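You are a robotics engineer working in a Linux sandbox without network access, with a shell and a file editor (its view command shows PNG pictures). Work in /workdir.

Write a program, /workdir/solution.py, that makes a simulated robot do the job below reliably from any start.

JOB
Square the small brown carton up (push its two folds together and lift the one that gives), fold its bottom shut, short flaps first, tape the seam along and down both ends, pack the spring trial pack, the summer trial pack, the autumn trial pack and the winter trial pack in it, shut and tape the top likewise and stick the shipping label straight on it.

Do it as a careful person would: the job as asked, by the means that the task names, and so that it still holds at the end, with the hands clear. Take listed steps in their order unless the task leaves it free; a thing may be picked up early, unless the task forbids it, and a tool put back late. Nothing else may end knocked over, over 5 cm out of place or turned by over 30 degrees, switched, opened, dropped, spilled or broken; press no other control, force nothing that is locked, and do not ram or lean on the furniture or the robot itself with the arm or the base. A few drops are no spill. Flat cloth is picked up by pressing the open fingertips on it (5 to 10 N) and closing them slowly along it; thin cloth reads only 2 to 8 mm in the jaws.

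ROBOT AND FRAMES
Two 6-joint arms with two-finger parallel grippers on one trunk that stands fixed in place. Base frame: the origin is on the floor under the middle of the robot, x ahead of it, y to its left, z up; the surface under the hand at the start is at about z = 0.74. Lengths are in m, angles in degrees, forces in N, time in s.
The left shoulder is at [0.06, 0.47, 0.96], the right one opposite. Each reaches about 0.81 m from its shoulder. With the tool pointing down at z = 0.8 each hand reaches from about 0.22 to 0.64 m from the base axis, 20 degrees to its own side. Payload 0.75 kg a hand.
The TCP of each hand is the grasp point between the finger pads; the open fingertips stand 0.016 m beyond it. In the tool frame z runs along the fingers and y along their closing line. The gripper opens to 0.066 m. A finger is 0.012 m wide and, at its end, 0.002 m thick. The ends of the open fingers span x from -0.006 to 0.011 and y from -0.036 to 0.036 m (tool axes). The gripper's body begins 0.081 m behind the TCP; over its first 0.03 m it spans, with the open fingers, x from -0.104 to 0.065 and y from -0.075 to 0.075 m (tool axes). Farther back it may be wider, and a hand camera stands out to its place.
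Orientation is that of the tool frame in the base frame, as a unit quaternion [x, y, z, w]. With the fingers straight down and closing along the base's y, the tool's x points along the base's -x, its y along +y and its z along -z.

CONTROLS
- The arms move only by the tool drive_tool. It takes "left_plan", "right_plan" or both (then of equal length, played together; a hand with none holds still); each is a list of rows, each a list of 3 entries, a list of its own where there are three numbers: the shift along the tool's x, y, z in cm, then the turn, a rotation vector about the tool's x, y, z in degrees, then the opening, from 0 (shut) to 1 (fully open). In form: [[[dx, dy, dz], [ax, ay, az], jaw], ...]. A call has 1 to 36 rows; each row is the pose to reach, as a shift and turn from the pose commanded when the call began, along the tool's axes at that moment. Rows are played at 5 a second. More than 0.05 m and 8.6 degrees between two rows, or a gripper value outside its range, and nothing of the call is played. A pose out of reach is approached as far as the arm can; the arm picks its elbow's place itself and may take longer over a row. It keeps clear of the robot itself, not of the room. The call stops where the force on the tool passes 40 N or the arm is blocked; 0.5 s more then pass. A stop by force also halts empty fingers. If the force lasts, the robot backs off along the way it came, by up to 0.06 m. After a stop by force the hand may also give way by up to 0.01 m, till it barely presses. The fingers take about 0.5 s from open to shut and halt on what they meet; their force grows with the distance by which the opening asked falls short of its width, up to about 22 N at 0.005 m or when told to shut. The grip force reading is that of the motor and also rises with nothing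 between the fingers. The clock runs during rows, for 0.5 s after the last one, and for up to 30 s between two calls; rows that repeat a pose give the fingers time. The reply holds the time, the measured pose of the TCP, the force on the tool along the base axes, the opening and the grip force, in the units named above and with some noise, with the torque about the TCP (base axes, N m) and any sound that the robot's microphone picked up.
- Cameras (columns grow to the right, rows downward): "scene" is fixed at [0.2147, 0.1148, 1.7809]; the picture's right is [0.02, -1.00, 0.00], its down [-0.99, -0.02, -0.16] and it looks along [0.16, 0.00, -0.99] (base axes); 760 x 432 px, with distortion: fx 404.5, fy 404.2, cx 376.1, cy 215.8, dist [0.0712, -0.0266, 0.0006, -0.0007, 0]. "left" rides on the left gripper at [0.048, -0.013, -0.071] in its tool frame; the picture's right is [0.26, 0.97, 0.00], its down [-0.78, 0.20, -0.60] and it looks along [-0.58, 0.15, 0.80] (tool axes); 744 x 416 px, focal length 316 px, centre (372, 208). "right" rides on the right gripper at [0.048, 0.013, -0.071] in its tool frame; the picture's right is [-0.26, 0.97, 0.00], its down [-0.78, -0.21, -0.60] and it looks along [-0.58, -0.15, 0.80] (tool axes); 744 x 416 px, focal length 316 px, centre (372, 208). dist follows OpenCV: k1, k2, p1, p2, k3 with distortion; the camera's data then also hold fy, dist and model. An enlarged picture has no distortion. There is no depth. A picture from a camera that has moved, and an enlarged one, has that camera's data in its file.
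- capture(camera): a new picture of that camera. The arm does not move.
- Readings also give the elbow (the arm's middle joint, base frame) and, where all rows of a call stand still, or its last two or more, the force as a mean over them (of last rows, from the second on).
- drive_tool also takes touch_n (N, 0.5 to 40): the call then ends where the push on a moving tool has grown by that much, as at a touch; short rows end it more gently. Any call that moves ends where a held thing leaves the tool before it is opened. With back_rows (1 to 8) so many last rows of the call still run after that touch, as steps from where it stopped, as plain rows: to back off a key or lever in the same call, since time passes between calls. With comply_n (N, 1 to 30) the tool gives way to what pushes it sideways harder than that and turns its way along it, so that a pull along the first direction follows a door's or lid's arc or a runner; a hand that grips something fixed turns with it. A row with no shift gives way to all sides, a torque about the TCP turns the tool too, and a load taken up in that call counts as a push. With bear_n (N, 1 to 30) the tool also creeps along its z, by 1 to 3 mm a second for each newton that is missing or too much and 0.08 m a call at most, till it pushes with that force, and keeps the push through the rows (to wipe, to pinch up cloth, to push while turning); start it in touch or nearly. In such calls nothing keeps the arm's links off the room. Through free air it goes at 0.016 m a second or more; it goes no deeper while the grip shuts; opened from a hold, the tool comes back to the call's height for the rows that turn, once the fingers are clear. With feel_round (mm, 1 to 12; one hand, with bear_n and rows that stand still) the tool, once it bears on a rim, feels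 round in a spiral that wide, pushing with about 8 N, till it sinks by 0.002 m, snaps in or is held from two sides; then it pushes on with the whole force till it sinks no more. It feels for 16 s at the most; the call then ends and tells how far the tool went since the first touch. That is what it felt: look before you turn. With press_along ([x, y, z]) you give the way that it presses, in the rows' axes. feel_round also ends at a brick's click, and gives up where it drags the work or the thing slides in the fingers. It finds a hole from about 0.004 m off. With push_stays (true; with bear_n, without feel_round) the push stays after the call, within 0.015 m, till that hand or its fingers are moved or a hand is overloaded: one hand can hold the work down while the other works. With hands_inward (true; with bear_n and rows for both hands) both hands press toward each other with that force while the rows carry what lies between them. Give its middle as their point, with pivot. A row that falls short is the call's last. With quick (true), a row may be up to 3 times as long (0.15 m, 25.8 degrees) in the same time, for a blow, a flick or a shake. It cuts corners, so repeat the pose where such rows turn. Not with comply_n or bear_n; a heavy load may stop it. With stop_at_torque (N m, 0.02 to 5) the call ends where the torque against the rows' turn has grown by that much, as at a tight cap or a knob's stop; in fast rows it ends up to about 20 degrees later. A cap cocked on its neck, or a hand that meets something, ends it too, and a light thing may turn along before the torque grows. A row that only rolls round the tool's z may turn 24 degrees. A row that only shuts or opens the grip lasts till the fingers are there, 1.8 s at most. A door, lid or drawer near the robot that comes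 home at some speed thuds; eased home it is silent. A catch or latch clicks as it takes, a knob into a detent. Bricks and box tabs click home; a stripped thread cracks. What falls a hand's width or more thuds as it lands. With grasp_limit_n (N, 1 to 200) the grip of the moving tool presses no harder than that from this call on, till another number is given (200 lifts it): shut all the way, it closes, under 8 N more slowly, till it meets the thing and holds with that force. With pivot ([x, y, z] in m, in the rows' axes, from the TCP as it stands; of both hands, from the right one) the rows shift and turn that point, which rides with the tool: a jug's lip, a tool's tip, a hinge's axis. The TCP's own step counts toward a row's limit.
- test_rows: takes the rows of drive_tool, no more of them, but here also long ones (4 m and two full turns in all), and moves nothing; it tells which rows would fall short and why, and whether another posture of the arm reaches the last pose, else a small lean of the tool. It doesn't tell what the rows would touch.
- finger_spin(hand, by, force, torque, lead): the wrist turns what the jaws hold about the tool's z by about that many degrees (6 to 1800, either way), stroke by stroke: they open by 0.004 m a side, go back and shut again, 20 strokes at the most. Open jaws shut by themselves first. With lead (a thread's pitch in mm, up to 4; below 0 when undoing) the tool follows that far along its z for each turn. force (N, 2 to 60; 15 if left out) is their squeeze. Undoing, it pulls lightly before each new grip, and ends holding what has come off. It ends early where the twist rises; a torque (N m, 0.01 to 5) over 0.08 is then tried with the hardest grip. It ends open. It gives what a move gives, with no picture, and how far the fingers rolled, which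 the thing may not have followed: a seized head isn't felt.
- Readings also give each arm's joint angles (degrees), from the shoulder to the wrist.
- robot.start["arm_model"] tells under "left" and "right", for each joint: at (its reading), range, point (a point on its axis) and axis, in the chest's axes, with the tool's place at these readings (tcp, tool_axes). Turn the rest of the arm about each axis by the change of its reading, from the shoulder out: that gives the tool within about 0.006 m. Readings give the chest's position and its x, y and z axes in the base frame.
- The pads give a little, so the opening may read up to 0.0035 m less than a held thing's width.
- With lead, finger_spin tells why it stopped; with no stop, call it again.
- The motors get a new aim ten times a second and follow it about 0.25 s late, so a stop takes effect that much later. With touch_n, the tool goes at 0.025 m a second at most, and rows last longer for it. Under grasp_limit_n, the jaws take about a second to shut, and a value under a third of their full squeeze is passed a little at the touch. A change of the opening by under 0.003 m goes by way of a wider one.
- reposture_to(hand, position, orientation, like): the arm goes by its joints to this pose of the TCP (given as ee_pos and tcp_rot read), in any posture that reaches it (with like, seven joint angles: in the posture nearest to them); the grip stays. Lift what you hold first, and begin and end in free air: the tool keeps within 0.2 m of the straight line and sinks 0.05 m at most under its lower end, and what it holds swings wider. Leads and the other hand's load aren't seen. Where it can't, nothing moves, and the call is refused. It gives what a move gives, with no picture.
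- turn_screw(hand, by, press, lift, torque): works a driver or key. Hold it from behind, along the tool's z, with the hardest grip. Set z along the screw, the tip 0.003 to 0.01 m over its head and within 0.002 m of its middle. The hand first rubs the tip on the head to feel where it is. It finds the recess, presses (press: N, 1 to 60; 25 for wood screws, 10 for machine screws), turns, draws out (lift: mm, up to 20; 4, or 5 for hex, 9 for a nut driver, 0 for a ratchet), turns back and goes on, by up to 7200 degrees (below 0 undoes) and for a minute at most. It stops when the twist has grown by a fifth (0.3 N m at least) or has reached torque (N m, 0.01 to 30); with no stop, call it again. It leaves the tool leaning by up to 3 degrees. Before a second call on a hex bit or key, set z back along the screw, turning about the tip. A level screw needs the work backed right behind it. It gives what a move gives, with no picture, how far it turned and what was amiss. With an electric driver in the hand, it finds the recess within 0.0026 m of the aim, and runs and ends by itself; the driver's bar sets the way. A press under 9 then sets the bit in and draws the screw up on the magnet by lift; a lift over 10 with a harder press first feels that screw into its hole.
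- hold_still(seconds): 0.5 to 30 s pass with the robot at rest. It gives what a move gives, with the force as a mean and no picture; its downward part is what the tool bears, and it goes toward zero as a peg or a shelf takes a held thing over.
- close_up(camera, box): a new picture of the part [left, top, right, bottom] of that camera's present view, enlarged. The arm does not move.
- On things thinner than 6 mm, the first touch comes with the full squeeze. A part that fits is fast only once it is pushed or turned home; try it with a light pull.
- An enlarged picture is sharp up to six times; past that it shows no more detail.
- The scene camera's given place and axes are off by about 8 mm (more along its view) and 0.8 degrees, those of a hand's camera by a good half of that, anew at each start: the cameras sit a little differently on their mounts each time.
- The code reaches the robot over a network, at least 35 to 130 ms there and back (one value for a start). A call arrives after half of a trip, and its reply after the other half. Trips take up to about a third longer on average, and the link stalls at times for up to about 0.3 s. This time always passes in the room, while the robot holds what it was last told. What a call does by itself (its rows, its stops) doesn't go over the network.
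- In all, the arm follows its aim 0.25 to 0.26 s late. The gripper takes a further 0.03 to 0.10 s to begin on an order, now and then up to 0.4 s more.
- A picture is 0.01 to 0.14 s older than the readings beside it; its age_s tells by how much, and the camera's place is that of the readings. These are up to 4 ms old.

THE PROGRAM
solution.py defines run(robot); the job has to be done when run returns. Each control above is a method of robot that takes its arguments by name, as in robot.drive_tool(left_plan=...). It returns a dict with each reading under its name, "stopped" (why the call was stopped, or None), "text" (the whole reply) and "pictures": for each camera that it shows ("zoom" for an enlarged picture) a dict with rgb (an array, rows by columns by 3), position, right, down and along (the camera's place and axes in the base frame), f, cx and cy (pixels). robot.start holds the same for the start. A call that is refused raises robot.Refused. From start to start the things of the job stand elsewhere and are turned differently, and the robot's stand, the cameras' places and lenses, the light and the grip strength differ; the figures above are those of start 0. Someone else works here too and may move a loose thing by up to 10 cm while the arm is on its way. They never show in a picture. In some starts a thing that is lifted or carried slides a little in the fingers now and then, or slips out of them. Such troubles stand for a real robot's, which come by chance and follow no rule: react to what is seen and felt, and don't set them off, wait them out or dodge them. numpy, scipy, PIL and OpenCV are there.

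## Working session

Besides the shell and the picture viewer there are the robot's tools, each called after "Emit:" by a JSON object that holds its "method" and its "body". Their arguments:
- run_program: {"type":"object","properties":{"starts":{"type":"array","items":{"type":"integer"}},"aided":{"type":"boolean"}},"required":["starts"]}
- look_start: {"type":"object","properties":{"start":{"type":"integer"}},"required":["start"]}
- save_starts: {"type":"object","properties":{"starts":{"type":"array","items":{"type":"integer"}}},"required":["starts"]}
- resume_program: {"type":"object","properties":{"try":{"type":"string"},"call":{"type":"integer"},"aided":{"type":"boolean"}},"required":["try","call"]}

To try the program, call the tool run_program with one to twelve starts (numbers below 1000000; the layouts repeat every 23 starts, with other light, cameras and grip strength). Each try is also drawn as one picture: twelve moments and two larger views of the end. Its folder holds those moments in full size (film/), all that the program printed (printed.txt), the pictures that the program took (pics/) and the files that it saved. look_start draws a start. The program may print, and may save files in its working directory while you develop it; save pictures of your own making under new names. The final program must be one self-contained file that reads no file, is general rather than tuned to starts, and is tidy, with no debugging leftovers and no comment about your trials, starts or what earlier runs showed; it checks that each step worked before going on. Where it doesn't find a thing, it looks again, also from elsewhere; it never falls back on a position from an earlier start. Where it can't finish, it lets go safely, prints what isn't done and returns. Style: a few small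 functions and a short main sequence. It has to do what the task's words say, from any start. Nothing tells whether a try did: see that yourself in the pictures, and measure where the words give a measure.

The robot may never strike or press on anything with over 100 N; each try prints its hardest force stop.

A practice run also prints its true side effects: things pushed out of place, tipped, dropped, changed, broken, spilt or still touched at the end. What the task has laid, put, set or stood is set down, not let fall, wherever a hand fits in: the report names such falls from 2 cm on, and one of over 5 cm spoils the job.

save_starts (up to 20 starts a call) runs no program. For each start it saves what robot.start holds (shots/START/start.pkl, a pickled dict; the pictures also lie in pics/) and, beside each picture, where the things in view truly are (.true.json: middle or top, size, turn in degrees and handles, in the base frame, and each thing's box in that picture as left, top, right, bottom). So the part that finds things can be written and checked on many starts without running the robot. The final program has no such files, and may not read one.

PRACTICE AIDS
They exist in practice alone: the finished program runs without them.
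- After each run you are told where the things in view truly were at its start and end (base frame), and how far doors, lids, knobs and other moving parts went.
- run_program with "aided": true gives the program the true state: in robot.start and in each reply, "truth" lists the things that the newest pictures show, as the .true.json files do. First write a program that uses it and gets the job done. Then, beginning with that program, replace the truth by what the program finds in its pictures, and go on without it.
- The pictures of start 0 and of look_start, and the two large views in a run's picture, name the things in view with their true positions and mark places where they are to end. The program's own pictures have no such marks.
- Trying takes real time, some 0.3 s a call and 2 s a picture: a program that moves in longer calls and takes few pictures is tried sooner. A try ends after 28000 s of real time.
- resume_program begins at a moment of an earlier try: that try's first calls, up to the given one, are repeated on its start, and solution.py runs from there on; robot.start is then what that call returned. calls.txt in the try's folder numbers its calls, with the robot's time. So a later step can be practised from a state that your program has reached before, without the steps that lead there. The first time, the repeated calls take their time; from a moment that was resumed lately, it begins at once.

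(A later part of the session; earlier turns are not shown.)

```bash
cd /workdir; sed -n 1,260p src/eye.py
```

```text
# ------------------------------------------------------------------ seeing

COLOURS = {"table": (0, 0), "grey": (0.14, -0.14), "carton": (0.34, -0.49), "tape": (0.52, -0.86), "red": (1.04, -0.22),
           "spring": (-0.32, -0.81), "summer": (0.35, -1.5), "autumn": (0.75, -1.0), "winter": (-0.38, 0.33)}   # log of red and blue over green, less the table's
BROWN, TAPE = {"carton": 1, "tape": 0.2}, {"tape": 1, "autumn": 1, "carton": -0.5}
FINGERS = np.array([[x, way * y, z] for xs, y, z in (((0.008, -0.001), 0.001, 0.0145), ((0.0147, -0.0123), 0.0142, -0.0155))
                    for way in (1, -1) for x in xs])                  # corners of the shut fingers' ends
SQUARE = np.array([[-1, -1], [1, -1], [1, 1], [-1, 1]]) / 2


def grid(xs, ys, z):
    return np.stack(np.broadcast_arrays(np.array(xs)[:, None], np.array(ys), z), -1)


def bulk(side, q):
    """Balls (x, y, z, radius) that hold an arm and its gripper, without the fingers."""
    elbow, wrist, T = links(side, q)
    path = [shoulder(side), elbow[:3, 3], wrist[:3, 3], apply(T, -0.12 * Z)]
    middles = np.vstack([np.linspace(a, b, 7) for a, b in zip(path, path[1:])])
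    return np.vstack([np.c_[middles, np.linspace(0.06, 0.04, 21)], np.c_[apply(T, BODY), np.full(len(BODY), 0.025)]])


def clearance(origin, points, balls):
    """How far the lines of sight from the origin to the points stay clear of the balls."""
    rays = (points - origin) / np.linalg.norm(points - origin, axis=1, keepdims=True)
    return (np.linalg.norm(np.cross(rays[:, None], balls[:, :3] - origin), axis=2) - balls[:, 3]).min(axis=1)


class View:
    """A picture and its camera."""

    def __init__(self, picture, error=np.eye(4), tint=None):
        self.rgb = picture["rgb"]
        self.camera = error @ tool(picture["position"], picture["along"], y=picture["down"])
        self.focal, self.centre = np.array([picture["f"], picture.get("fy", picture["f"])]), np.array([picture["cx"], picture["cy"]])
        self.lens = picture.get("dist", np.zeros(5))
        self.size = np.array(self.rgb.shape[1::-1])
        smooth = cv2.GaussianBlur(self.rgb.astype(np.float32), (0, 0), 0.8)
        self.light = smooth.mean(axis=2)
        self.chroma = np.log((smooth[..., ::2] + 2) / (smooth[..., 1:2] + 2))
        self.hidden = np.zeros(self.light.shape, np.uint8)
        self.tint = tint or self.table_colour()

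    def project(self, points):
        p = (np.asarray(points) - self.camera[:3, 3]) @ self.camera[:3, :3]
        p = p[..., :2] / np.maximum(p[..., 2:], 0.01)
        r = np.minimum((p * p).sum(axis=-1, keepdims=True), 1.5)
        return self.centre + self.focal * p * (1 + r * (self.lens[0] + r * (self.lens[1] + r * self.lens[4])))

    def holds(self, points):
        return (np.abs(self.project(points) / self.size - 0.5) < 0.49).all()

    def scale(self, point):
        """Pixels per metre at a point."""
        return float(self.focal[0] / np.linalg.norm(point - self.camera[:3, 3]))

    def sample(self, image, points):
        return cv2.remap(image, self.project(points).astype(np.float32), None, cv2.INTER_LINEAR)

    def table_colour(self):
        """Chroma and brightness of the table, which tell the camera's colour cast and exposure."""
        points = grid(np.arange(0.33, 0.62, 0.005), np.arange(-0.55, 0.45, 0.005), TABLE)
        chroma, light = self.sample(self.chroma, points), self.sample(self.light, points)
        blue = (np.linalg.norm(chroma - [-0.15, 0.11], axis=2) < 0.13) & (light > 0.5 * np.percentile(light[light > 0], 75))
        return np.median(chroma[blue], axis=0), np.median(light[blue])

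    def hide(self, balls):
        for *middle, radius in balls:
            cv2.circle(self.hidden, tuple(self.project(middle).astype(int).tolist()), int(1.1 * radius * self.scale(middle)), 1, -1)

    def votes(self, **worth):
        """For each pixel, how much it speaks for a thing; worth gives that by colour. The arms speak neither way."""
        worth = {"table": -1.0, "grey": -0.7, **worth}
        plane = grid(np.arange(-2, 2, 0.02), np.arange(-2, 2, 0.02), 0)[..., :2] - COLOURS["grey"]
        odds = {name: sum(np.exp(-np.linalg.norm(plane - depth * (np.array(colour) - COLOURS["grey"]), axis=2) / 0.025) for depth in (0.9, 1.25))
                for name, colour in COLOURS.items()}
        total, where = sum(odds.values()), ((self.chroma - self.tint[0] + 2) / 0.02)[..., ::-1].astype(np.float32)
        vote, grey = (cv2.remap((share / total).astype(np.float32), where, None, cv2.INTER_LINEAR)
                      for share in (sum(worth.get(name, -0.3) * odds[name] for name in odds if name != "grey"), odds["grey"]))
        white = np.clip(4 * (self.light / self.tint[1] - 1.05), 0, 1)
        return vote + grey * (white * worth.get("white", worth["grey"]) + (1 - white) * worth["grey"] * (1 - self.hidden))

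    def silhouette(self, parts, shrink=1):
        """Where a shape is seen that is made of convex parts, each given by its corners."""
        mask = np.zeros(-(-self.size[::-1] // shrink), np.uint8)
        for part in np.round(16 * (self.project(parts) - (shrink - 1) / 2) / shrink).astype(np.int32):
            cv2.fillConvexPoly(mask, cv2.convexHull(part), 1, shift=4)
        return mask

    def fit(self, votes, shape, start, spread, rounds=16):
        """The numbers for which the shape covers the most votes, and how many these are."""
        small = cv2.resize(votes, tuple((-(-self.size // 2)).tolist()), interpolation=cv2.INTER_AREA)
        start, spread = np.array(start, float), np.array(spread, float)

        def score(x):
            return float(small[self.silhouette(shape(*(start + spread * x)), 2).view(bool)].sum()) - 2 * x @ x

        random, mean, cover = np.random.default_rng(0), np.zeros(len(start)), np.eye(len(start))
        for _ in range(rounds):
            best = np.array(sorted(random.multivariate_normal(mean, cover, 12 + 4 * len(start)), key=score)[-3 - len(start):])
            cover = 0.55 * cover + 0.45 * (best - mean).T @ (best - mean) / len(best)
            mean = best.mean(axis=0)
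        return start + spread * mean, score(mean)

    def match(self, votes, parts):
        """How well a shape and the votes agree: 1 if they fill it and end at its outline."""
        inside = self.silhouette(parts)
        reach = 2 * int(0.012 * self.scale(np.mean(parts, axis=(0, 1)))) + 1
        around = cv2.dilate(inside, np.ones((reach, reach), np.uint8)) > inside
        own = np.maximum(votes[inside > 0], 0).sum()
        return float(own / (1 + np.abs(votes[inside > 0]).sum() + 2 * np.maximum(votes[around], 0).sum()))

    def scan(self, votes, size, z, xs, ys, yaws):
        """Place (x, y, yaw) of the level rectangle of this size that holds the most votes and has the fewest around it."""
        xs, ys = (np.arange(low - size[0], high + size[0], 0.004) for low, high in (xs, ys))
        flat, n = self.sample(votes, grid(xs, ys, z)), int(size[0] / 0.004)
        reach = 0.004 * np.arange(-n * 3 // 4 - 4, n * 3 // 4 + 5)
        found = []
        for yaw in yaws:
            out = (np.abs(apply(turn(Z, -yaw), grid(reach, reach, 0))[..., :2]) - np.array(size) / 2).max(axis=2)
            score = (cv2.filter2D(flat, -1, np.float32(out < 0)) - cv2.filter2D(np.maximum(flat, 0), -1, np.float32(np.abs(out - 0.01) < 0.008)))[n:-n, n:-n]
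            i, j = np.unravel_index(score.argmax(), score.shape)
            found.append((score[i, j], xs[i + n], ys[j + n], yaw))
        return max(found)[1:]

    def wedge(self, corners, tip, reach):
        """The pixel of a dark wedge's tip, looked for around where its corners (those at the tip first) are expected, and how sure it is."""
        mm, corners = self.scale(corners[0]) / 1000, self.project(corners)
        hull, end = cv2.convexHull(np.float32(corners), returnPoints=False)[:, 0], corners[:4].mean(axis=0)
        colour = cv2.GaussianBlur(np.float32(self.rgb), (0, 0), 1.2)
        tone = np.log(colour.mean(axis=2) + 1.2 * np.ptp(colour, axis=2) + 8)
        slope = np.array([cv2.Sobel(tone, -1, 1, 0), cv2.Sobel(tone, -1, 0, 1)]) * mm / 4
        slope /= np.linalg.norm(slope, axis=0) + 0.25
        steps = np.arange(-int(1000 * reach * mm), int(1000 * reach * mm) + 1)
        score, total = np.zeros((len(steps),) * 2), 1e-6
        for i, j in zip(hull, np.roll(hull, -1)):
            along, length = unit(corners[j] - corners[i]), np.linalg.norm(corners[j] - corners[i])
            for p in corners[i] + np.arange(0.7 * mm, length * (min(i, j) < 4), 1.4 * mm)[:, None] * along:
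                weight = np.exp(-np.linalg.norm(p - end) / mm / 18)
                across = [cv2.getRectSubPix(part, score.shape, tuple(p)) for part in slope]
                score, total = score + weight * (across[0] * along[1] - across[1] * along[0]), total + weight
        v, u = np.unravel_index(cv2.GaussianBlur(score, (0, 0), 1).argmax(), score.shape)
        return self.project(tip) + steps[[u, v]], score[v, u] / total


# ------------------------------------------------------------------ shapes

def block(T, size):
    """Corners of a block that stands at T."""
    return apply(T, np.array([[*corner, z] for corner in SQUARE for z in (0, 1)]) * size)


def drum(T, radius, low, high):
    return apply(T, [[radius * cosd(a), radius * sind(a), z] for a in range(0, 360, 20) for z in (low, high)])


def lying(x, y, yaw, angle):
    """Frame of the lying carton's lower long wall, given the place of the carton's middle."""
    return place(x, y, yaw) @ shift(-WIDTH / 2 * cosd(angle), 0, 0)


def tube_shape(x, y, yaw, angle):
    corners = block(np.eye(4), [LENGTH + 0.005, HEIGHT + 2 * FLAP, 1])
    corners = corners * [1, 1, 0.005] + corners[:, 2:] * WIDTH * [cosd(angle), 0, sind(abs(angle))]
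    return apply(lying(x, y, yaw, angle), [corners])


def box_shape(z, x, y, yaw, skew, *flaps):
    """The standing carton with its upper hinges at z; its near, right, far and left flaps are folded in by their angles."""
    hinges = np.c_[SQUARE * (2 * np.array(HINGE) + BOARD), np.zeros(4)] @ [[1, 0, 0], [sind(skew), cosd(skew), 0], [0, 0, 1]]
    ends, down, flaps = np.roll(hinges, -1, axis=0), (TABLE - z) * Z, np.array(flaps)[:, None]
    along = (ends - hinges) / np.linalg.norm(ends - hinges, axis=1, keepdims=True)
    up = FLAP * (cosd(flaps) * Z + sind(flaps) * along[:, [1, 0, 2]] * [-1, 1, 0])
    a, b = hinges + 0.004 * along, ends - 0.004 * along
    parts = [np.stack([hinges, ends, ends + down, hinges + down], axis=1), np.stack([a, b, b + up, a + up], axis=1)]
    return apply(place(x, y, yaw, z), np.vstack(parts + [[hinges + down]] * int(z < TABLE + UPRIGHT + 0.01)))


def gun_shape(G):
    """The red parts of the tape gun: the hub of its roll and its handle."""
    return np.array([drum(G, 0.0365, 0.024, 0.026), np.resize(block(G @ shift(-0.125, -0.0247, -0.014), [0.13, 0.019, 0.028]), (36, 3))])


def tape_shape(G):
    """The tape on the gun: its roll, the gun's roller and the stretch between them."""
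    stretch = apply(G, [[x, y, z] for x, y in ((0.054, -0.008), (0.106, -0.049)) for z in (-0.024, 0.024)])
    return np.array([drum(G, 0.055, -0.024, 0.024), drum(G @ shift(ROLLER), 0.0115, -0.024, 0.024), np.resize(stretch, (36, 3))])


# ----------------------------------------------------------- finding things

class Eye:
    """Finds the things of the job, mostly in close-ups of the scene camera."""

    def __init__(self, rig):
        self.rig, self.error, self.whole = rig, np.eye(4), View(rig.look("scene"))
        self.tints, self.edge, self.random = {"scene": self.whole.tint}, None, np.random.default_rng(0)
        self.lying, self.standing = None, None            # the carton as it was last seen
        self.packed = {}                                  # for each pack in the carton, its end and its height

    def view(self, points=None, margin=0.04):
        """A new picture of the whole scene, or a close-up of these points."""
        box = None
        if points is not None:
            points, size = np.reshape(points, (-1, 3)), self.whole.size
            p = self.whole.project(points)
            half = size * np.max([*((np.ptp(p, axis=0) / 2 + margin * self.whole.scale(points[0])) / size), 1 / 12])
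            if half[0] < 0.45 * size[0]:
                middle = np.clip((p.min(axis=0) + p.max(axis=0)) / 2, half, size - half)
                box = np.r_[middle - half, middle + half].astype(int).tolist()
        view = View(self.rig.look("scene", box), self.error, self.tints["scene"])
        for s in SIDES:
            view.hide(bulk(s, self.rig.angles(s)))
            view.hide([[*apply(self.rig.pose(s), [0, y * self.rig.width(s), z]), 0.02 - z / 3] for y in (-0.5, 0.5) for z in (0, -0.035)])
        return view

    def hand_view(self, side):
        view = View(self.rig.look(side), self.rig.pose(side) @ inv(self.rig.reading(side)), self.tints.get(side))
        view.hidden[:] = 1
        return view

    def from_above(self, side, x, y):
        """A picture of a place on the table, taken by a hand."""
        away = np.array([x, y, 0]) - shoulder(side) * [1, 1, 0]
        p = shoulder(side) + unit(away) * np.clip(np.linalg.norm(away) - 0.22, 0.2, 0.42) + 0.07 * Z
        self.rig.fly(**{side: finger(p, heading(away), 0)}, jaw=1.0)
        view = self.hand_view(side)
        park(self.rig, side)
        return view

    def search(self, what, find, side, *places):
        """Find a thing with the scene camera or, failing that, with a hand's camera from above these places."""
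        found = find(self.view(), self.view)
        for x, y in places:
            if found is None:
                view = self.from_above(side, x, y)
                found = find(view, lambda *_: view)
        if found is None:
            raise Failed(what + " is not seen")
        return found

    # calibration

    def choose_rest(self):
        """Have the right arm wait farther out if it would hide the table from the scene camera."""
        work = np.vstack([grid(np.arange(0.27, 0.62, 0.04), np.arange(-0.5, 0.46, 0.04), 0.78).reshape(-1, 3),
                          grid(np.arange(0.24, 0.52, 0.02), np.arange(-0.22, 0.14, 0.02), 0.9).reshape(-1, 3)])
        rests = [self.rig.rest["right"]] + [finger([0.06 + 0.22 * cosd(a), -0.47 - 0.22 * sind(a), 1.0], -a, 30) for a in (25, 50, 75, 95)]
        hidden = [np.mean(clearance(self.whole.camera[:3, 3], work, bulk("right", posture("right", T))) < 0) for T in rests]
        self.rig.rest["right"] = rests[np.argmin(hidden + 0.015 * np.arange(len(rests)))]

    def showings(self, side):
        """Varied poses in which the scene camera sees the shut fingertips from the side."""
        m, origin, other, poses = mirror(side), self.whole.camera[:3, 3], SIDES[side == "left"], []
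        for x, y, z, toward, lean, roll in self.random.uniform([0.28, -0.02, 0.89, -30, 15, -130], [0.52, 0.46, 0.97, 110, 80, 130], (500, 6)):
            T = finger([x, -m * y, z], m * toward, lean, m * roll)
            q, p = posture(side, T), self.whole.project(T[:3, 3])
            if (margin(q) > 12 and q[2] < 140 and abs(q[3]) < 100 and q[4] > 15 and lowest(T) > 0.88
```

```bash
cd /workdir; sed -n 261,487p src/eye.py; cat src/aided.py
```

```text
                    and (np.abs(p / self.whole.size - 0.5) < 0.42).all() and np.linalg.norm(np.cross(unit(T[:3, 3] - origin), T[:3, 2])) > 0.65
                    and clearance(origin, T[None, :3, 3], np.vstack([bulk(side, q), bulk(other, self.rig.angles(other))])) > 0):
                poses.append((T, q))
        chosen = poses[:1]
        while len(chosen) < min(9, len(poses)):
            chosen.append(max(poses, key=lambda a: min(np.linalg.norm((a[1] - q) * [2, 2, 2, 1, 1, 0.3]) for _, q in chosen)))
        return [T for T, _ in sorted(chosen, key=lambda a: a[1][5])]

    def show(self, side):
        """Show the fingertips to the scene camera; returns the readings and the picture for each pose."""
        rig, shown = self.rig, []
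        for T in self.showings(side):
            rig.fly(**{side: T}, jaw=0.0)
            shown.append((side, rig.reading(side), rig.angles(side), self.view(rig.reading(side)[:3, 3], 0.08)))
        park(rig, side)
        return shown

    def calibrate(self, shown):
        """Learn the errors of the scene camera's pose and of the joint readings from where the fingertips are seen."""
        def errors(x):
            x, origin = x * np.r_[[0.008] * 3, [0.6] * 3, [0.9, 0.3, 0.4, 2.0, 1.3, 0] * 2], shift(self.whole.camera[:3, 3])
            return origin @ twist(x) @ inv(origin), dict(zip(SIDES, x[6:].reshape(2, 6)))

        def expected(x):
            error, bias = errors(x)
            return [(view, inv(error) @ biased(s, T, bias[s], q)) for s, T, q, view in shown]

        def misses(x):
            return np.array([(view.project(apply(T, TIP * Z)) - p) / view.scale(T[:3, 3]) for (view, T), p in zip(expected(x), tips)])

        x = np.zeros(18)
        for reach in (0.05, 0.008):
            tips, sure = map(np.array, zip(*[view.wedge(apply(T, FINGERS), apply(T, TIP * Z), reach) for view, T in expected(x)]))
            weight = np.clip(sure / 0.3 - 1, 0, 1)[:, None] / 0.0006
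            for loss in ("soft_l1", "cauchy"):
                x = least_squares(lambda x: np.r_[(weight * misses(x)).ravel(), x], x, loss=loss, f_scale=2.0, xtol=1e-3).x
        good = [s for (s, *_), miss, score in zip(shown, misses(x), sure) if np.linalg.norm(miss) < 0.002 and score > 0.38]; log("  cal", ''.join(s[0] for s in good), (1000 * np.linalg.norm(misses(x), axis=1)).round(1), 'sure %.2f' % np.median(sure))
        if min(good.count(s) for s in SIDES) < 5:
            raise Failed("the fingertips are not seen well enough")
        self.error, self.rig.bias = errors(x)

    def find_edge(self):
        """Learn where the table's near edge is."""
        self.whole, xs = self.view(), np.arange(0.16, 0.4, 0.002)
        table = self.whole.sample(self.whole.votes(table=1, grey=-1), grid(xs, np.arange(-0.3, 0.45, 0.004), TABLE))
        self.edge = xs[np.argmin(np.cumsum((table > 0.3).mean(axis=1) - 0.15))]

    def trim_wrist(self, side):
        """Learn the error of the last joint's reading from how the lying carton is turned in the hand's picture."""
        for _ in range(3):
            self.tube()
            view = self.from_above(side, *self.lying[:2])
            self.tints[side], votes = view.tint, view.votes(**BROWN)
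            x = view.fit(votes, lambda *p: tube_shape(*p, self.lying[3]), self.lying[:3], [0.015, 0.015, 6], 12)[0]; log("  trim", side, x - self.lying[:3], view.match(votes, tube_shape(*x, self.lying[3])))
            if view.match(votes, tube_shape(*x, self.lying[3])) > 0.8 and close(place(*x), place(*self.lying[:3]), 0.045, 15):
                self.rig.bias[side][5] += mirror(side) * (x[2] - self.lying[2])
                return

    # packs

    def pack_votes(self, view, name):
        return view.votes(**{**dict.fromkeys(PACKS, -0.1), name: 1, "white": 0.1, "tape": 0.5 if name == "autumn" else 0, "grey": -0.4})

    def fit_pack(self, view, name, P, lies, spread):
        """The best of the ways in which a pack may lie near P (turn and size): how well it matches, its frame and its size."""
        votes, fits = self.pack_votes(view, name), []
        for by, size in lies:
            x, score = view.fit(votes, lambda *x: [block(place(*x), size)], numbers(P @ turn(Z, by)), [spread, spread, 1500 * spread], 12)
            fits.append((score, view.match(votes, [block(place(*x), size)]), place(*x), size))
        return max(fits, key=lambda fit: fit[0])[1:]

    def spot_pack(self, view, name):
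        x = view.scan(self.pack_votes(view, name), PACK[:2], TABLE + 0.025, (0.2, 0.72), (-0.25, 0.5), range(0, 180, 15))
        return self.fit_pack(view, name, place(*x), [(0, PACK), (90, PACK)], 0.008)

    def pack(self, name):
        """Where a pack is, and its size as it lies."""
        def find(view, closer):
            match, P, _ = self.spot_pack(view, name)
            if match > 0.35:
                view = closer(block(P, PACK))
                fit = self.fit_pack(view, name, P, [(0, PACK)], 0.005)
                for orders in ([[0, 1, 2]], [[0, 1, 2], [2, 1, 0], [2, 0, 1]]):          # flat, then also on a side or on end
                    if fit[0] < 0.9:
                        fit = self.fit_pack(view, name, fit[1], [(by, PACK[order]) for by in (0, 90) for order in orders], 0.008)
                self.match = fit[0]
                return fit[1:] if fit[0] > 0.65 else None

        return self.search("the %s pack" % name, find, "left", (0.4, 0.35), (0.45, 0.1), (0.6, 0.3))

    def pack_stays(self, name, P, size):
        """Whether the left hand's camera sees the pack where it was found."""
        match, Q, _ = self.fit_pack(self.hand_view("left"), name, P, [(0, size)], 0.008); log("  stays", round(match, 2), np.array(numbers(inv(P) @ Q)))
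        return match > 0.6 and close(P, Q, 0.018, 12)

    def obstacles(self, name):
        """Frames and sizes of the label feeder and of the packs on the table, but for this one."""
        view = self.view()
        found = [self.spot_pack(view, other) for other in PACKS if other != name and other not in self.packed]
        L = place(*self.spot_label(view)) @ shift(0.014, 0, 0)
        return [(P, size) for match, P, size in found if match > 0.35] + [(L, FEEDER)]

    def in_carton(self, name):
        """Whether the colour of a pack shows in the open carton."""
        B = self.standing

        def area(view):
            inside = view.sample(view.votes(**{name: 1}), apply(B, grid(np.arange(-0.1, 0.1, 0.002), np.arange(-0.07, 0.07, 0.002), -0.04))); log("  inside", name, (inside > 0.5).sum() * 0.002**2)
            return (inside > 0.5).sum() * 0.002**2

        return area(self.view(block(B, [LENGTH, WIDTH, 0]))) > 0.0015 or area(self.from_above("left", *(B[:2, 3] + [0.1, -0.12]))) > 0.001

    # carton

    def find_tube(self):
        """Search the table for the lying carton, which may have been moved, turned or opened since it was last seen."""
        view = self.view()
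        votes, last = view.votes(**BROWN), self.lying
        yaws = np.arange(-180, 0, 8) if last is None else last[2] + np.arange(-80, 81, 8)
        starts = [[*view.scan(votes, (0.37, 0.25), TABLE + 0.02, (0.25, 0.6), (-0.35, 0.2), yaws), 2]]
        starts += [] if last is None else [[*last[:3], angle] for angle in (25, 75)]
        x = max((view.fit(votes, tube_shape, x, [0.025, 0.025, 8, 3 + x[3] / 6], 12) for x in starts), key=lambda fit: fit[1])[0]
        if last is None:                        # the print tells the long wall from the short one
            ink = [view.sample(view.light, apply(lying(*x), grid(np.arange(u, u + 0.1, 0.002), np.arange(-0.03, 0.03, 0.002), 0.01))).std() for u in (0.1, -0.05)]
            x[2] += 180 * (ink[1] > ink[0])
        return x

    def tube(self, changed=False):
        """The lying carton: the frame of its lower long wall and the angle of its short walls."""
        for afresh in (changed or self.lying is None, True, True):
            x = self.find_tube() if afresh else self.lying
            view = self.view(tube_shape(*x))
            votes = view.votes(**BROWN)
            x, _ = view.fit(votes, tube_shape, x, [0.012, 0.012, 4, 8]); self.match = view.match(votes, tube_shape(*x))
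            if view.match(votes, tube_shape(*x)) > 0.85:
                self.lying = x
                return lying(*x), abs(x[3])
        raise Failed("the lying carton is not seen clearly")

    def box(self, state, near=None):
        """The frame of the standing carton, and the angles of its two long flaps, near and far."""
        def shape(*x):
            return box_shape(B[2, 3], *x)

        B = self.standing if near is None else near
        flaps, spread = {OPEN: ([0, 0, -10, 0], [8, 8, 15, 8]), FOLDED: ([38, 86, 38, 86], [10, 1, 10, 1]), SHUT: ([88, 90, 88, 90], [2, 1, 2, 1])}[state]
        for reach in (0.02, 0.06):
            view = self.view(shape(*numbers(B), 0, *flaps), 3 * reach)
            votes = view.votes(**BROWN)
            x = view.fit(votes, lambda *p: shape(*p, 0, *flaps), numbers(B), [reach, reach, 6 + 200 * reach], 10)[0]
            x, _ = view.fit(votes, shape, [*x, 0, *flaps], [0.005, 0.005, 3, 8 if state == OPEN else 2, *spread], 18); self.match = view.match(votes, shape(*x)); self.x = x
            if view.match(votes, shape(*x)) > (0.8 if reach < 0.05 else 0.6):
                self.standing = place(*x[:3], B[2, 3])
                return self.standing, [self.flap_angle(view, B[2, 3], x[:4], k, x[4 + k]) for k in (0, 2)]
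        raise Failed("the carton does not stand as it should")

    def flap_angle(self, view, z, x, k, outline):
        """A flap's angle, told by the dark line of its free edge or else by the carton's outline."""
        size = 2 * int(0.0035 * view.scale(np.array([*x[:2], z]))) + 1
        lines = cv2.morphologyEx(np.log(view.light + 6), cv2.MORPH_BLACKHAT, np.ones((size, size), np.uint8))
        angles = np.arange(-36, 95, 1.5)
        edges = np.array([np.linspace(*box_shape(z, *x, a, a, a, a)[4 + k, 2:], 42)[1:-1] for a in angles])
        seen = 1.0 - view.sample(view.hidden, edges)
        dark = (view.sample(cv2.GaussianBlur(np.minimum(lines, 0.6), (0, 0), size / 6), edges) * seen).sum(axis=1) / (seen.sum(axis=1) + 5)
        dark *= 1 - np.abs(angles - outline) / 150
        return angles[dark.argmax()] - 2 if dark.max() > 0.1 else outline

    def tape_on_top(self, B):
        """For points along the seam, whether tape is seen there."""
        view = self.view(block(B, [LENGTH, WIDTH, 0]))
        strip = view.sample(view.votes(**TAPE), apply(B, grid(np.arange(-0.1, 0.101, 0.005), np.arange(-0.012, 0.013, 0.003), BOARD)))
        return (strip > 0).mean(axis=1) > 0.5

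    # tape gun and label

    def fit_gun(self, view, G, turns=(0,)):
        votes = view.votes(red=1)
        fits = [view.fit(votes, lambda *x: gun_shape(place(*x, G[2, 3])), numbers(G @ turn(Z, by)), [0.01, 0.01, 10], 12) for by in turns]
        G = place(*max(fits, key=lambda fit: fit[1])[0], G[2, 3])
        return view.match(votes, gun_shape(G)), G

    def gun(self):
        """The frame of the lying tape gun, in the middle of its roll; x points to its nose."""
        def find(view, closer):
            x, y, _ = view.scan(view.votes(red=1), (0.06, 0.06), TABLE + 0.055, (0.3, 0.75), (-0.65, -0.2), [0])
            _, G = self.fit_gun(view, place(x, y, 10, TABLE + 0.029), (-30, 0, 30))
            if view.holds(gun_shape(G)):
                match, G = self.fit_gun(closer(gun_shape(G), 0.02), G); self.match = match
                return G if match > 0.7 else None

        return self.search("the tape gun", find, "right", (0.5, -0.47), (0.5, -0.25), (0.65, -0.5))

    def gun_stays(self, G):
        """Whether the right hand's camera sees the tape gun where it was found."""
        match, H = self.fit_gun(self.hand_view("right"), G); log("  stays", round(match, 2), np.array(numbers(inv(G) @ H)))
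        return match > 0.6 and close(G, H, 0.02, 10)

    def held_gun(self, G):
        """The frame of the gun, which is held near G but may have turned and slid in the fingers."""
        def frame(swing, pitch, aside):
            return G @ shift(0, 0, aside) @ turn(Y, swing, HANDLE) @ turn(Z, pitch, HANDLE)

        view = self.view(tape_shape(G))
        votes = view.votes(**TAPE)
        H = frame(*view.fit(votes, lambda *x: tape_shape(frame(*x)), [4, 0, 0], [7, 1.5, 0.006])[0]); self.match = view.match(votes, tape_shape(H))
        if view.match(votes, tape_shape(H)) < 0.65:
            raise Failed("the tape gun does not sit well in the hand")
        return H

    def spot_label(self, view):
        return view.scan(view.votes(white=1, grey=-0.2), LABEL, TABLE + FEEDER[2], (0.45, 0.75), (0.05, 0.45), range(-45, 46, 9))

    def fit_label(self, view, L, spread):
        def shape(*x):
            return [block(place(*x, L[2, 3]), [*LABEL, 0])]

        votes = view.votes(white=1, grey=-0.4)
        x, _ = view.fit(votes, shape, numbers(L), [spread, spread, 5], 12); self.match = view.match(votes, shape(*x))
        return place(*x, L[2, 3]) if view.match(votes, shape(*x)) > 0.5 else None

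    def label(self):
        """The label's frame on its feeder; x points away from its free end."""
        def find(view, closer):
            L = place(*self.spot_label(view), TABLE + FEEDER[2])
            return self.fit_label(closer(block(L, [*LABEL, 0])), L, 0.006)

        return self.search("the label", find, "left", (0.6, 0.25), (0.55, 0.4))
def diff(A,B,period=360): return '(%.0f %.0f %.1f)'%(*(1000*(A-B)[:2,3]),wrap(heading(A[:3,0])-heading(B[:3,0]),period))
def safe(f):
    def h(*a,**k):
        try: f(*a,**k)
        except (KeyError,IndexError) as e: log('   (no truth)',repr(e))
    return h
def at3(T): return '%.3f %.3f %.0f'%tuple(numbers(T))
class Seen(Eye):
    """the real eye, with its answers logged beside the truth"""
    def watch(s,f,report,*a,**k):
        t=time.process_time()
        try: r=f(s,*a,**k)
        except Failed:
            log('  NOT SEEN',f.__name__,'#%d'%s.rig.robot.n,'match %.2f'%getattr(s,'match',0)); raise
        safe(lambda: log('  %s #%d'%(f.__name__,s.rig.robot.n),report(s.rig,r),'m%.2f'%getattr(s,'match',0),'%.1fs'%(time.process_time()-t)))(); return r
    def tube(s,**k): return s.watch(Eye.tube,lambda g,r:'%s a%.0f true a%.0f err %s'%(at3(r[0]),r[1],twall(g),diff(r[0],CF(g))),**k)
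    def box(s,*a): return s.watch(Eye.box,lambda g,r:'%s %s f%s true %s w%.0f t%s err %s'%(a[0],at3(r[0]),np.round(r[1]).astype(int),tflaps(g),twall(g),g.robot.now.get('C',{}).get('tilt'),diff(r[0],BF(g))),*a)
    def pack(s,n): return s.watch(Eye.pack,lambda g,r:'%s %s %s err %s tilt %s'%(n,at3(r[0]),'' if (r[1]==PACK).all() else r[1],diff(r[0],TP(g,n+' trial pack'),180),g.robot.truth[n+' trial pack']['tilt']),n)
    def gun(s): return s.watch(Eye.gun,lambda g,r:'%s err %s'%(at3(r),diff(r,GF(g))))
    def held_gun(s,G): return s.watch(Eye.held_gun,lambda g,r:'moved %s %s err %s'%((1000*(apply(inv(G)@r,ROLLER)-ROLLER)).round(),rotvec(inv(G)@r).round(1),(1000*(apply(inv(s.standing)@r,ROLLER)-apply(inv(BF(g))@gun_true(g),ROLLER))).round()),G)
    def label(s): return s.watch(Eye.label,lambda g,r:'%s err %s'%(at3(r),diff(r,TP(g,'shipping label')@turn(Z,90),180)))
    def in_carton(s,n): return s.watch(Eye.in_carton,lambda g,r:'%s %s at %s tilt %s'%(n,r,apply(inv(BF(g)),g.robot.truth[n+' trial pack']['centre']).round(3),g.robot.truth[n+' trial pack']['tilt']),n)
    def find_edge(s):
        Eye.find_edge(s); log('  edge %.3f'%s.edge,'cam',s.whole.camera[:3,3],'rest',s.rig.rest['right'][:2,3])
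    def trim_wrist(s,side):
        Eye.trim_wrist(s,side); log('  bias',side,s.rig.bias[side].round(1))
    @safe
    def note(s,tag,gun=None):
        g=s.rig; t=g.robot.truth
        if not NOTES or not t: return
        F=[g.force(h).round(0).astype(int) for h in SIDES]
        if tag=='grasp': s.view(gun_shape(GF(g)),0.05); log('    grasp',apply(inv(GF(g)),g.pose('right')[:3,3])-HANDLE,g.width('right')); return
        if not isinstance(tag,str): s.view(tube_shape(*s.lying),0.06); log('   ',tag,'#%d'%g.robot.n,round(twall(g)),at3(CF(g)),*F); return
        s.view(block(s.standing,[0.24,0.2,0]),0.06); B=BF(g); x=''
        if gun: G=inv(B)@gun_true(g); x='roller %s phi %.0f read %s'%(apply(G,ROLLER).round(3),heading([-G[2,0],-G[0,0]]),gun.now().round(3))
        elif 'label' in g.task:
            l=t['shipping label']; x='label %s %s %s'%(apply(inv(B),l['centre']).round(3),round(wrap(l['yaw']+90-heading(B[:3,0]))),l['tilt'])
        log('   ',tag,'#%d'%g.robot.n,at3(B),tflaps(g),*F,x)
NOTES=1
def roller_note(s,p=None,error=None):
    g=s.rig; x=''; mm=lambda v:re.sub(' +',' ',str((1000*np.array(v)).round().astype(int)))
    rip='rip' in re.findall(r'\w+',g.last['text'])
    if NOTES<2 and not rip: return
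    if NOTES>2 and g.robot.truth:
        g.robot.eye.view(block(s.B,[0.24,0.2,0]),0.06); G=inv(BF(g))@gun_true(g); x='true %s phi %.0f'%(mm(apply(G,ROLLER)),heading([-G[2,0],-G[0,0]]))
    log('   #%d'%g.robot.n,*(('want',mm(p),'err',mm(error)) if p is not None else ()),'read',mm(s.now()),x,'F',(s.B[:3,:3].T@g.force('right')).round().astype(int),'RIP %d'%s.stuck if rip else '')
Roller.note=roller_note
def job(robot,run=None,ck=None,stop=None,tries=3,notes=1,skip=()):
    global NOTES; NOTES=notes
    g,eye=begin(robot,run,ck)
    for k,(what,step,*a) in list(enumerate(STEPS))[g.k:stop]:
        if k in skip: continue
        g.task=what; g.k=k; snap(g,'s%d'%k); log('==',k,what,'call',g.robot.n,'t',g.last['clock'])
        try: persist(g,eye,step,*a,tries=tries)
        except (Failed,robot.Refused) as e: log('GAVE UP',what,e); return g,eye
    g.k=k+1; snap(g,'s%d'%(k+1)); log('FINISHED call',g.robot.n,'t',g.last['clock']); return g,eye
def guarded(f):
    import traceback
    try: f()
    except Exception as e: log('CRASH',repr(e)[:300],' < '.join('%s:%d'%(t.name,t.lineno) for t in traceback.extract_tb(e.__traceback__)[::-1][:8]))
```

```bash
cd /workdir; cat src/dev.py; cat tmp/taping.sh; cat tmp/h3.py; cat tmp/h2.py; cat tmp/pics.py; cat tmp/ed.py; df -h /workdir | tail -1
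```

```text
# ================= development only
import pickle, time, os, sys, json, copy, glob
np.set_printoptions(precision=4, suppress=True, linewidth=200)
LOG=open('log.txt','a') if os.path.basename(os.path.dirname(os.getcwd()))=='runs' else sys.stdout
def log(*a):
    print(*a,file=LOG); LOG.flush()
def print(*a,**k):
    import builtins; builtins.print(*a,**k)
    if not k and LOG is not sys.stdout: log('PRINT',*a)
class Spy:
    def __init__(s,robot):
        s.g=None; s.eye=None; s.r=robot; s.start=robot.start; s.Refused=robot.Refused; s.n=0; s.truth={}; s.now={}; s.note(robot.start)
    def note(s,r):
        if 'truth' in r:
            s.now={t['name'].replace('small brown carton','C').strip():t for t in r['truth']}
            s.truth.update(s.now)
    def __getattr__(s,name):
        f=getattr(s.r,name)
        def call(**kw):
            if s.g is not None and s.n: snap(s.g,str(s.n))
            r=f(**kw); s.n+=1; s.note(r)
            lines=[l for l in r['text'].split('\n') if not l.strip().startswith(('clock','left_','right_','chest','left j','right j','stops so far')) and l.strip() and 'times; it has' not in l and not (l.startswith('heard: rip') and 'snap' not in l)]
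            if (r.get('stopped') and 'as much as was asked' not in r['stopped']) or (not r.get('stopped') and lines and name not in('capture','close_up')): log('  #%d %s:'%(s.n,name),str(r.get('stopped') or '')[:90],'|',' / '.join(l[:200] for l in lines if l not in str(r.get('stopped')) and str(r.get('stopped')) not in l))
            if name in('capture','close_up') and s.eye is not None:
                pic=dict(r['pictures']['zoom' if name=='close_up' else kw['camera']]); pic['rgb']=cv2.imencode('.png',pic['rgb'],[cv2.IMWRITE_PNG_COMPRESSION,1])[1]
                fr=sys._getframe(1); tags=[]
                while fr and len(tags)<1:
                    if fr.f_code.co_name not in('look','view','hand_view','find','area','search','from_above','<lambda>'): tags.append(fr.f_code.co_name)
                    fr=fr.f_back
                os.makedirs('data',exist_ok=True)
                pickle.dump(dict(tag=tags[0],camera=kw['camera'],pic=pic,now=s.now,truth=dict(s.truth),last={a:b for a,b in s.g.last.items() if a not in('pictures','truth')},bias=s.g.bias,eye=eye_state(s.eye)),open('data/%04d_%s_%s.pkl'%(s.n,tags[0],kw['camera'] if name=='capture' or kw['camera']!='scene' else 'zoom'),'wb'))
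            return r
        return call
Rig.warn=lambda s,side,worst,B,q: worst<0 and log('  LIMIT',side,round(worst,1),B[:3,3],q.round(0))
def eye_state(e):
    d={k:v for k,v in e.__dict__.items() if k!='rig'}
    if 'whole' in d: d['whole']={k:v for k,v in d['whole'].__dict__.items() if k not in('rgb','light','chroma','hidden')}
    return d
def show(g,h,tag=''):
    P=g.pose(h); A=g.aim[h]
    log(tag,h[0],'#%d t%.0f'%(g.robot.n,g.last['clock']),'p',P[:3,3],'e',((P-A)[:3,3]*1000).round(0),rotvec(P@inv(A)).round(1),'F',g.force(h),'M',g.last[h+'_moment'],'w',g.width(h),'q',g.angles(h).round(0))
def snap(g,name):
    os.makedirs('ck',exist_ok=True)
    d={k:v for k,v in g.__dict__.items() if k!='robot'}
    d['last']={k:v for k,v in d['last'].items() if k!='pictures'}; d['aim']=g.aim
    pickle.dump((d,eye_state(g.robot.eye) if g.robot.eye else None,g.robot.n,g.robot.truth),open('ck/%s.pkl'%name,'wb'))
def begin(robot,run=None,name=None):
    spy=Spy(robot)
    if run is None:
        g=Rig(spy); eye=Seen(g); g.k=0; g.task=''
    else:
        d,e,n,truth=pickle.load(open(sorted(glob.glob('/workdir/runs/%s*/ck/%s.pkl'%(run,name)),key=len)[0],'rb')); d.pop('aim'); g=Rig.__new__(Rig); g.__dict__.update(d); g.robot=spy; spy.n=n; spy.truth={**truth,**spy.truth}
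        eye=Seen.__new__(Seen); eye.__dict__.update(e); eye.rig=g; w=View.__new__(View); w.__dict__.update(e['whole']); eye.whole=w
        log('resumed at',n,'clock',g.last['clock'],robot.start.get('clock'))
    spy.g=g; spy.eye=eye; return g,eye
def CF(g):
    t=g.robot.truth
    if 'C' in g.robot.now or 'C inside' not in g.robot.now:
        c=t['C']; return shift(c['centre'][0],c['centre'][1],0.74)@turn(Z,c['yaw'])
    c=t['C inside']; return shift(c['top'][0],c['top'][1],0.74)@turn(Z,c['yaw'])@shift(0,0.045,0)
def twall(g):
    t=g.robot.now
    for k in('C left wall','C right wall'):
        if k in t: return t[k]['now']
    if 'C back wall' in t: return 180-t['C back wall']['now']
    return g.robot.truth['C left wall']['now']
def BF(g):
    t=g.robot.now
    if 'C' in t:
        c=t['C']; up=c['centre'][2]>0.83; a=twall(g)
        return place(c['centre'][0],c['centre'][1],c['yaw'],0.917 if up else 0.845)@shift(0.075*cosd(a),0.0768*sind(a) if up else -0.0768*sind(a),0)
    t=t.get('C inside') or g.robot.truth['C inside']
    return place(t['top'][0],t['top'][1],t['yaw'],0.917 if t['top'][2]>0.88 else 0.845)
def tflaps(g):
    up=BF(g)[2,3]>0.88; w='bottom' if up else 'top'
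    return [round(g.robot.truth.get('C %s %s flap'%(n,w),{}).get('now',0)) for n in ('front' if up else 'back','back' if up else 'front','left','right')]
def TP(g,name):
    t=g.robot.truth[name]; return place(t['centre'][0],t['centre'][1],t['yaw'])
def GF(g):
    t=g.robot.truth['red tape gun']; return place(t['centre'][0],t['centre'][1],t['yaw'],0.769)@shift(0.036,0.008,0)
def gun_true(g):
    t=g.robot.truth['red tape gun']; c=np.array(t['centre']); d=np.array(t['handles'][0])-c
    y=(g.pose('right')@inv(holding(45)))[:3,1]
    A=tool(c,d,y=y); R=tool([-0.036,-0.008,0],[-0.0943,-0.0167,0],y=Y)
    return A@inv(R)
def dump(g,*keys):
    for k,v in sorted(g.robot.now.items()):
        if k.startswith(keys or 'C'): log('   ',k,{a:b for a,b in v.items() if a not in('name','box','moves','shut_open','handles','size')})
def variant(options):
    import fcntl
    with open('/workdir/tmp/counter','a+') as f:
        fcntl.flock(f,fcntl.LOCK_EX); f.seek(0); n=len(f.read()); f.write('x')
    v=options[n%len(options)]; log('VARIANT',v,time.strftime('%H:%M:%S')); return v
class Dry:
    """kinematic stand-in for the robot"""
    Refused=Exception; n=0
    def __init__(s,aim=None,q=None):
        s.aim=aim or {h:finger([0.27,-0.43*mirror(h),1.02],0,10) for h in SIDES}; s.q=q or {h:joints(h,s.aim[h],np.array([0,0,90,0,60,0.])) for h in SIDES}
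        s.w={h:0.066 for h in SIDES}; s.t=0; s.verbose=False; s.start=s.reply()
    def reply(s):
        r={'clock':s.t,'text':'','stopped':None,'pictures':{}}
        for h in SIDES:
            r.update({h+'_ee_pos':s.aim[h][:3,3].tolist(),h+'_tcp_rot':Rotation.from_matrix(s.aim[h][:3,:3]).as_quat().tolist(),h+'_joint angles':np.insert(s.q[h],2,0).tolist(),h+'_gripper_width':s.w[h],h+'_ft_force':[0,0,0],h+'_moment':[0,0,0]})
        return r
    def drive_tool(s,**kw):
        out=''
        for h in SIDES:
            rows=kw.get(h+'_plan')
            if not rows: continue
            n=len(rows)
            A=s.aim[h]; worst=99; fast=0; low=99
            for d,a,j in rows:
                T=A@twist([*(np.array(d)/100),*a]); q=joints(h,T,s.q[h]); worst=min(worst,margin(q))
                if q is not None: fast=max(fast,np.abs(q-s.q[h]).max()); s.q[h]=q; low=min(low,q[2])
            s.aim[h]=T; s.w[h]=j*JAW
            out+=' %s m%.0f f%.0f e%.0f %s'%(h[0],worst,fast,low,s.q[h].round(0).astype(int))
        s.t+=n/5+0.5; print('  dry t%.0f'%s.t,out); return s.reply()
    def reposture_to(s,hand,position,orientation,like):
        T=shift(position); T[:3,:3]=Rotation.from_quat(orientation).as_matrix(); s.aim[hand]=T; s.q[hand]=joints(hand,T,np.delete(like,2)); print('  repose',hand,s.q[hand].round(0)); return s.reply()
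    def capture(s,**k): return s.reply()
    close_up=hold_still=capture
def dry(): return Rig(Dry())
#!/bin/bash
# compact view of the taping steps of a run
for f in runs/$1/log.txt; do echo "#### $f"; awk '/^== .*taping/{p=1} /^== /&&!/taping/{p=0} p' $f | grep -vE "^  (box|stays|gun )|pressed|heard: snap$" | sed -E 's/ +#[0-9]+ want \[ ?(-?[0-9]+) 0 (-?[0-9]+)\] err \[([^]]*)\].*RIP ([0-9]+)/@\4:\1,\2/; s/ +#[0-9]+ read \[([^]]*)\].*RIP ([0-9]+)/@\2:to(\1)/' | awk '/^@/{printf "%s ",$0; n=1; next} {if(n)print ""; n=0; print substr($0,1,170)}'; done
exec(open('/workdir/tmp/lib.py').read())
# fingertips in the believed carton frame
run,a,b=sys.argv[1].replace('_','_start'),int(sys.argv[2]),int(sys.argv[3]); B=None
for n in range(a,b+1):
    d,e,_,_=pickle.load(open('runs/%s/ck/%d.pkl'%(run,n),'rb')); l=d['last']; B=e['standing'] if B is None else B; o=[]
    for s in (sys.argv[4:] or SIDES):
        P=biased(s,rpose(l,s),d['bias'][s],rq(l,s))
        o+=[s[0],(1000*apply(inv(B)@P,TIP*Z)).round().astype(int),'aim',(1000*apply(inv(B)@d['aim'][s],TIP*Z)).round().astype(int),'F',(B[:3,:3].T@l[s+'_ft_force']).round().astype(int),'w%.0f'%(1000*l[s+'_gripper_width'])]
    print(n,re.sub(' +',' ',' '.join(map(str,o))))
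exec(open('/workdir/tmp/lib.py').read())
run,a,b=sys.argv[1],int(sys.argv[2]),int(sys.argv[3])
for n in range(a,b+1):
    d,e,_,_=pickle.load(open('runs/%s/ck/%d.pkl'%(run,n),'rb')); l=d['last']; B=e['standing']
    P=biased('right',rpose(l,'right'),d['bias']['right'],rq(l,'right')); G=inv(B)@P@inv(holding(45))
    print(n,(1000*apply(G,ROLLER)).round(),'phi %.0f'%heading([-G[2,0],-G[0,0]]),(B[:3,:3].T@l['right_ft_force']).round(),'w%.4f'%l['right_gripper_width'],[x[:230] for x in l['text'].split('\n') if 'heard' in x or 'times' in x])
exec(open('/workdir/tmp/lib.py').read())
# pics.py cols width run:n,n ...
ims=[]
for a in sys.argv[3:]:
    r,ns=a.split(':'); r=r.replace('_','_start')
    for n in ns.split(','):
        f=glob.glob('runs/%s/data/%04d_*'%(r,int(n)))
        if not f: print('none',r,n); continue
        im=load(f[0])['pic']['rgb'].copy(); cv2.putText(im,'%s #%s'%(r[9:],n),(4,24),0,.8,(255,255,0),2); ims.append(im)
montage(ims,int(sys.argv[1]),int(sys.argv[2]))
class Ed:
    def __init__(s,name): s.f='/workdir/src/%s.py'%name; s.s=open(s.f).read()
    def sub(s,a,b):
        assert s.s.count(a)==1,(s.s.count(a),a)
        s.s=s.s.replace(a,b); return s
    def cut(s,a,b,new):
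        assert s.s.count(a)==1,(s.s.count(a),a)
        i=s.s.index(a); j=s.s.index(b,i) if b else len(s.s)
        s.s=s.s[:i]+new+s.s[j:]; return s
    def save(s): open(s.f,'w').write(s.s)
/dev/vda        252G  7.2G   74G   9% /
```

```bash
cd /workdir; tmp/taping.sh "095_start23[24]" | head -120; ls runs | tail -30
```

```text
#### runs/095_start232/log.txt
== 8 taping the bottom call 215 t 390.9
    grasp [ 0.0064  0.001  -0.0006] 0.022
  held_gun #252 moved [0. 2. 6.] [-0.  -0.8  0.5] err [ 4.  2. -1.] m0.90 0.7s
@1:125,-32 @2:125,-11 
PRINT tape seam: the tape does not stick
    grasp [ 0.008   0.0011 -0.0004] 0.0219
  held_gun #326 moved [ 1.  6. 10.] [-0.  -2.5  1.7] err [ 5.  1. -4.] m0.88 0.6s
@1:125,-54 @2:125,-32 @3:125,-11 @1:100,14 @2:80,14 @3:71,14 @4:51,14 @5:32,14 @6:12,14 
    half #355 0.355 -0.135 -43 [89, 90, 90, 90] [ 2 -3 16] [2 0 4] roller [0.005 0.001 0.011] phi -8 read [ 0.01  -0.     0.014]
@7:-2,14 @8:-23,14 @9:-44,14 @10:-54,14 @11:-75,14 @12:-96,14 
    round #370 0.354 -0.135 -43 [89, 90, 90, 90] [-1 -1 16] [-1  0 -2] roller [-0.144  0.002 -0.017] phi -58 read [-0.142  0.001 -0.008]
@1:-125,-12 @2:-125,-40 @3:-125,-28 
    down #381 0.359 -0.139 -42 [89, 90, 90, 90] [ 0 -1 16] [-4  5 -8] roller [-0.126  0.01  -0.032] phi -50 read [-0.102  0.002 -0.007]
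  tape #########################################
== 16 taping the top call 540 t 931.1
    grasp [0.0075 0.0003 0.0002] 0.0219
  held_gun #580 moved [1. 5. 8.] [-0.  -1.8  1.7] err [ 5. -0. -3.] m0.88 0.6s
@1:125,-54 @2:125,-43 
  #586 drive_tool:  | heard: snap, rip
@1:125,-32 @2:125,-11 @3:125,0 @1:100,14 @2:71,14 @3:61,14 @4:41,14 @5:22,14 
    half #610 0.370 -0.127 -44 [90, 90, 90, 90] [-2  2 17] [1 0 3] roller [ 0.001 -0.001  0.011] phi -7 read [ 0.011 -0.002  0.014]
@6:8,14 @7:-13,14 @8:-33,14 @9:-54,14 @10:-75,14 @11:-85,14 @12:-85,14 
    round #630 0.370 -0.127 -44 [90, 90, 90, 90] [ 0  1 16] [ 0  1 -2] roller [-0.145  0.005 -0.037] phi -54 read [-0.14 -0.   -0.01]
@1:-125,-12 
  #634 drive_tool:  | heard: snap, rip
@1:-125,-40 @2:-125,-58 
  #639 drive_tool:  | heard: rip, snap
@0:-125,-38 
  #640 drive_tool:  | heard: rip, snap, rip
@1:-125,-28 @2:-125,-8 @3:-125,-26 
    down #648 0.378 -0.134 -42 [90, 90, 90, 90] [ 0 -1 16] [-7  6 -1] roller [-0.13  -0.008 -0.029] phi -45 read [-0.098  0.     0.01 ]
  tape #########################################
#### runs/095_start234/log.txt
== 8 taping the bottom call 210 t 394.2
    grasp [-0.0049  0.0065 -0.0008] 0.0217
  held_gun #251 moved [-0. -2.  4.] [ 0.  -0.  -0.6] err [ 2. -2.  6.] m0.92 0.5s
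@1:125,-32 @2:125,-22 @3:125,0 @1:100,14 @2:80,14 @3:61,14 @4:51,14 @5:32,14 @6:12,14 
    half #280 0.375 -0.128 -35 [90, 90, 90, 90] [ 1 -1 16] [2 1 3] roller [ 0.008 -0.001  0.012] phi -10 read [ 0.007 -0.     0.014]
@7:-13,14 @8:-23,14 @9:-44,14 @10:-65,14 @11:-75,14 @12:-96,14 
    round #296 0.375 -0.128 -35 [90, 90, 90, 90] [ 0  0 17] [ 0  0 -2] roller [-0.144 -0.001 -0.012] phi -61 read [-0.14  -0.001 -0.01 ]
@1:-125,-12 @2:-125,-49 @3:-125,-28 
    down #307 0.377 -0.129 -34 [90, 90, 90, 90] [ 1 -1 18] [-6  5 -8] roller [-0.126 -0.002 -0.032] phi -52 read [-0.103  0.001 -0.011]
  tape #########################################
087_start4
087_start8
088_start10
088_start13
088_start16
089_start1
089_start10
089_start13
090_start1
090_start10
090_start11
090_start4
091_start1
092_start1
093_start1
094_start1
094_start16
094_start21
095_start232
095_start233
095_start234
095_start235
095_start236
095_start237
095_start239
095_start240
095_start241
095_start245
095_start247
095_start252
```

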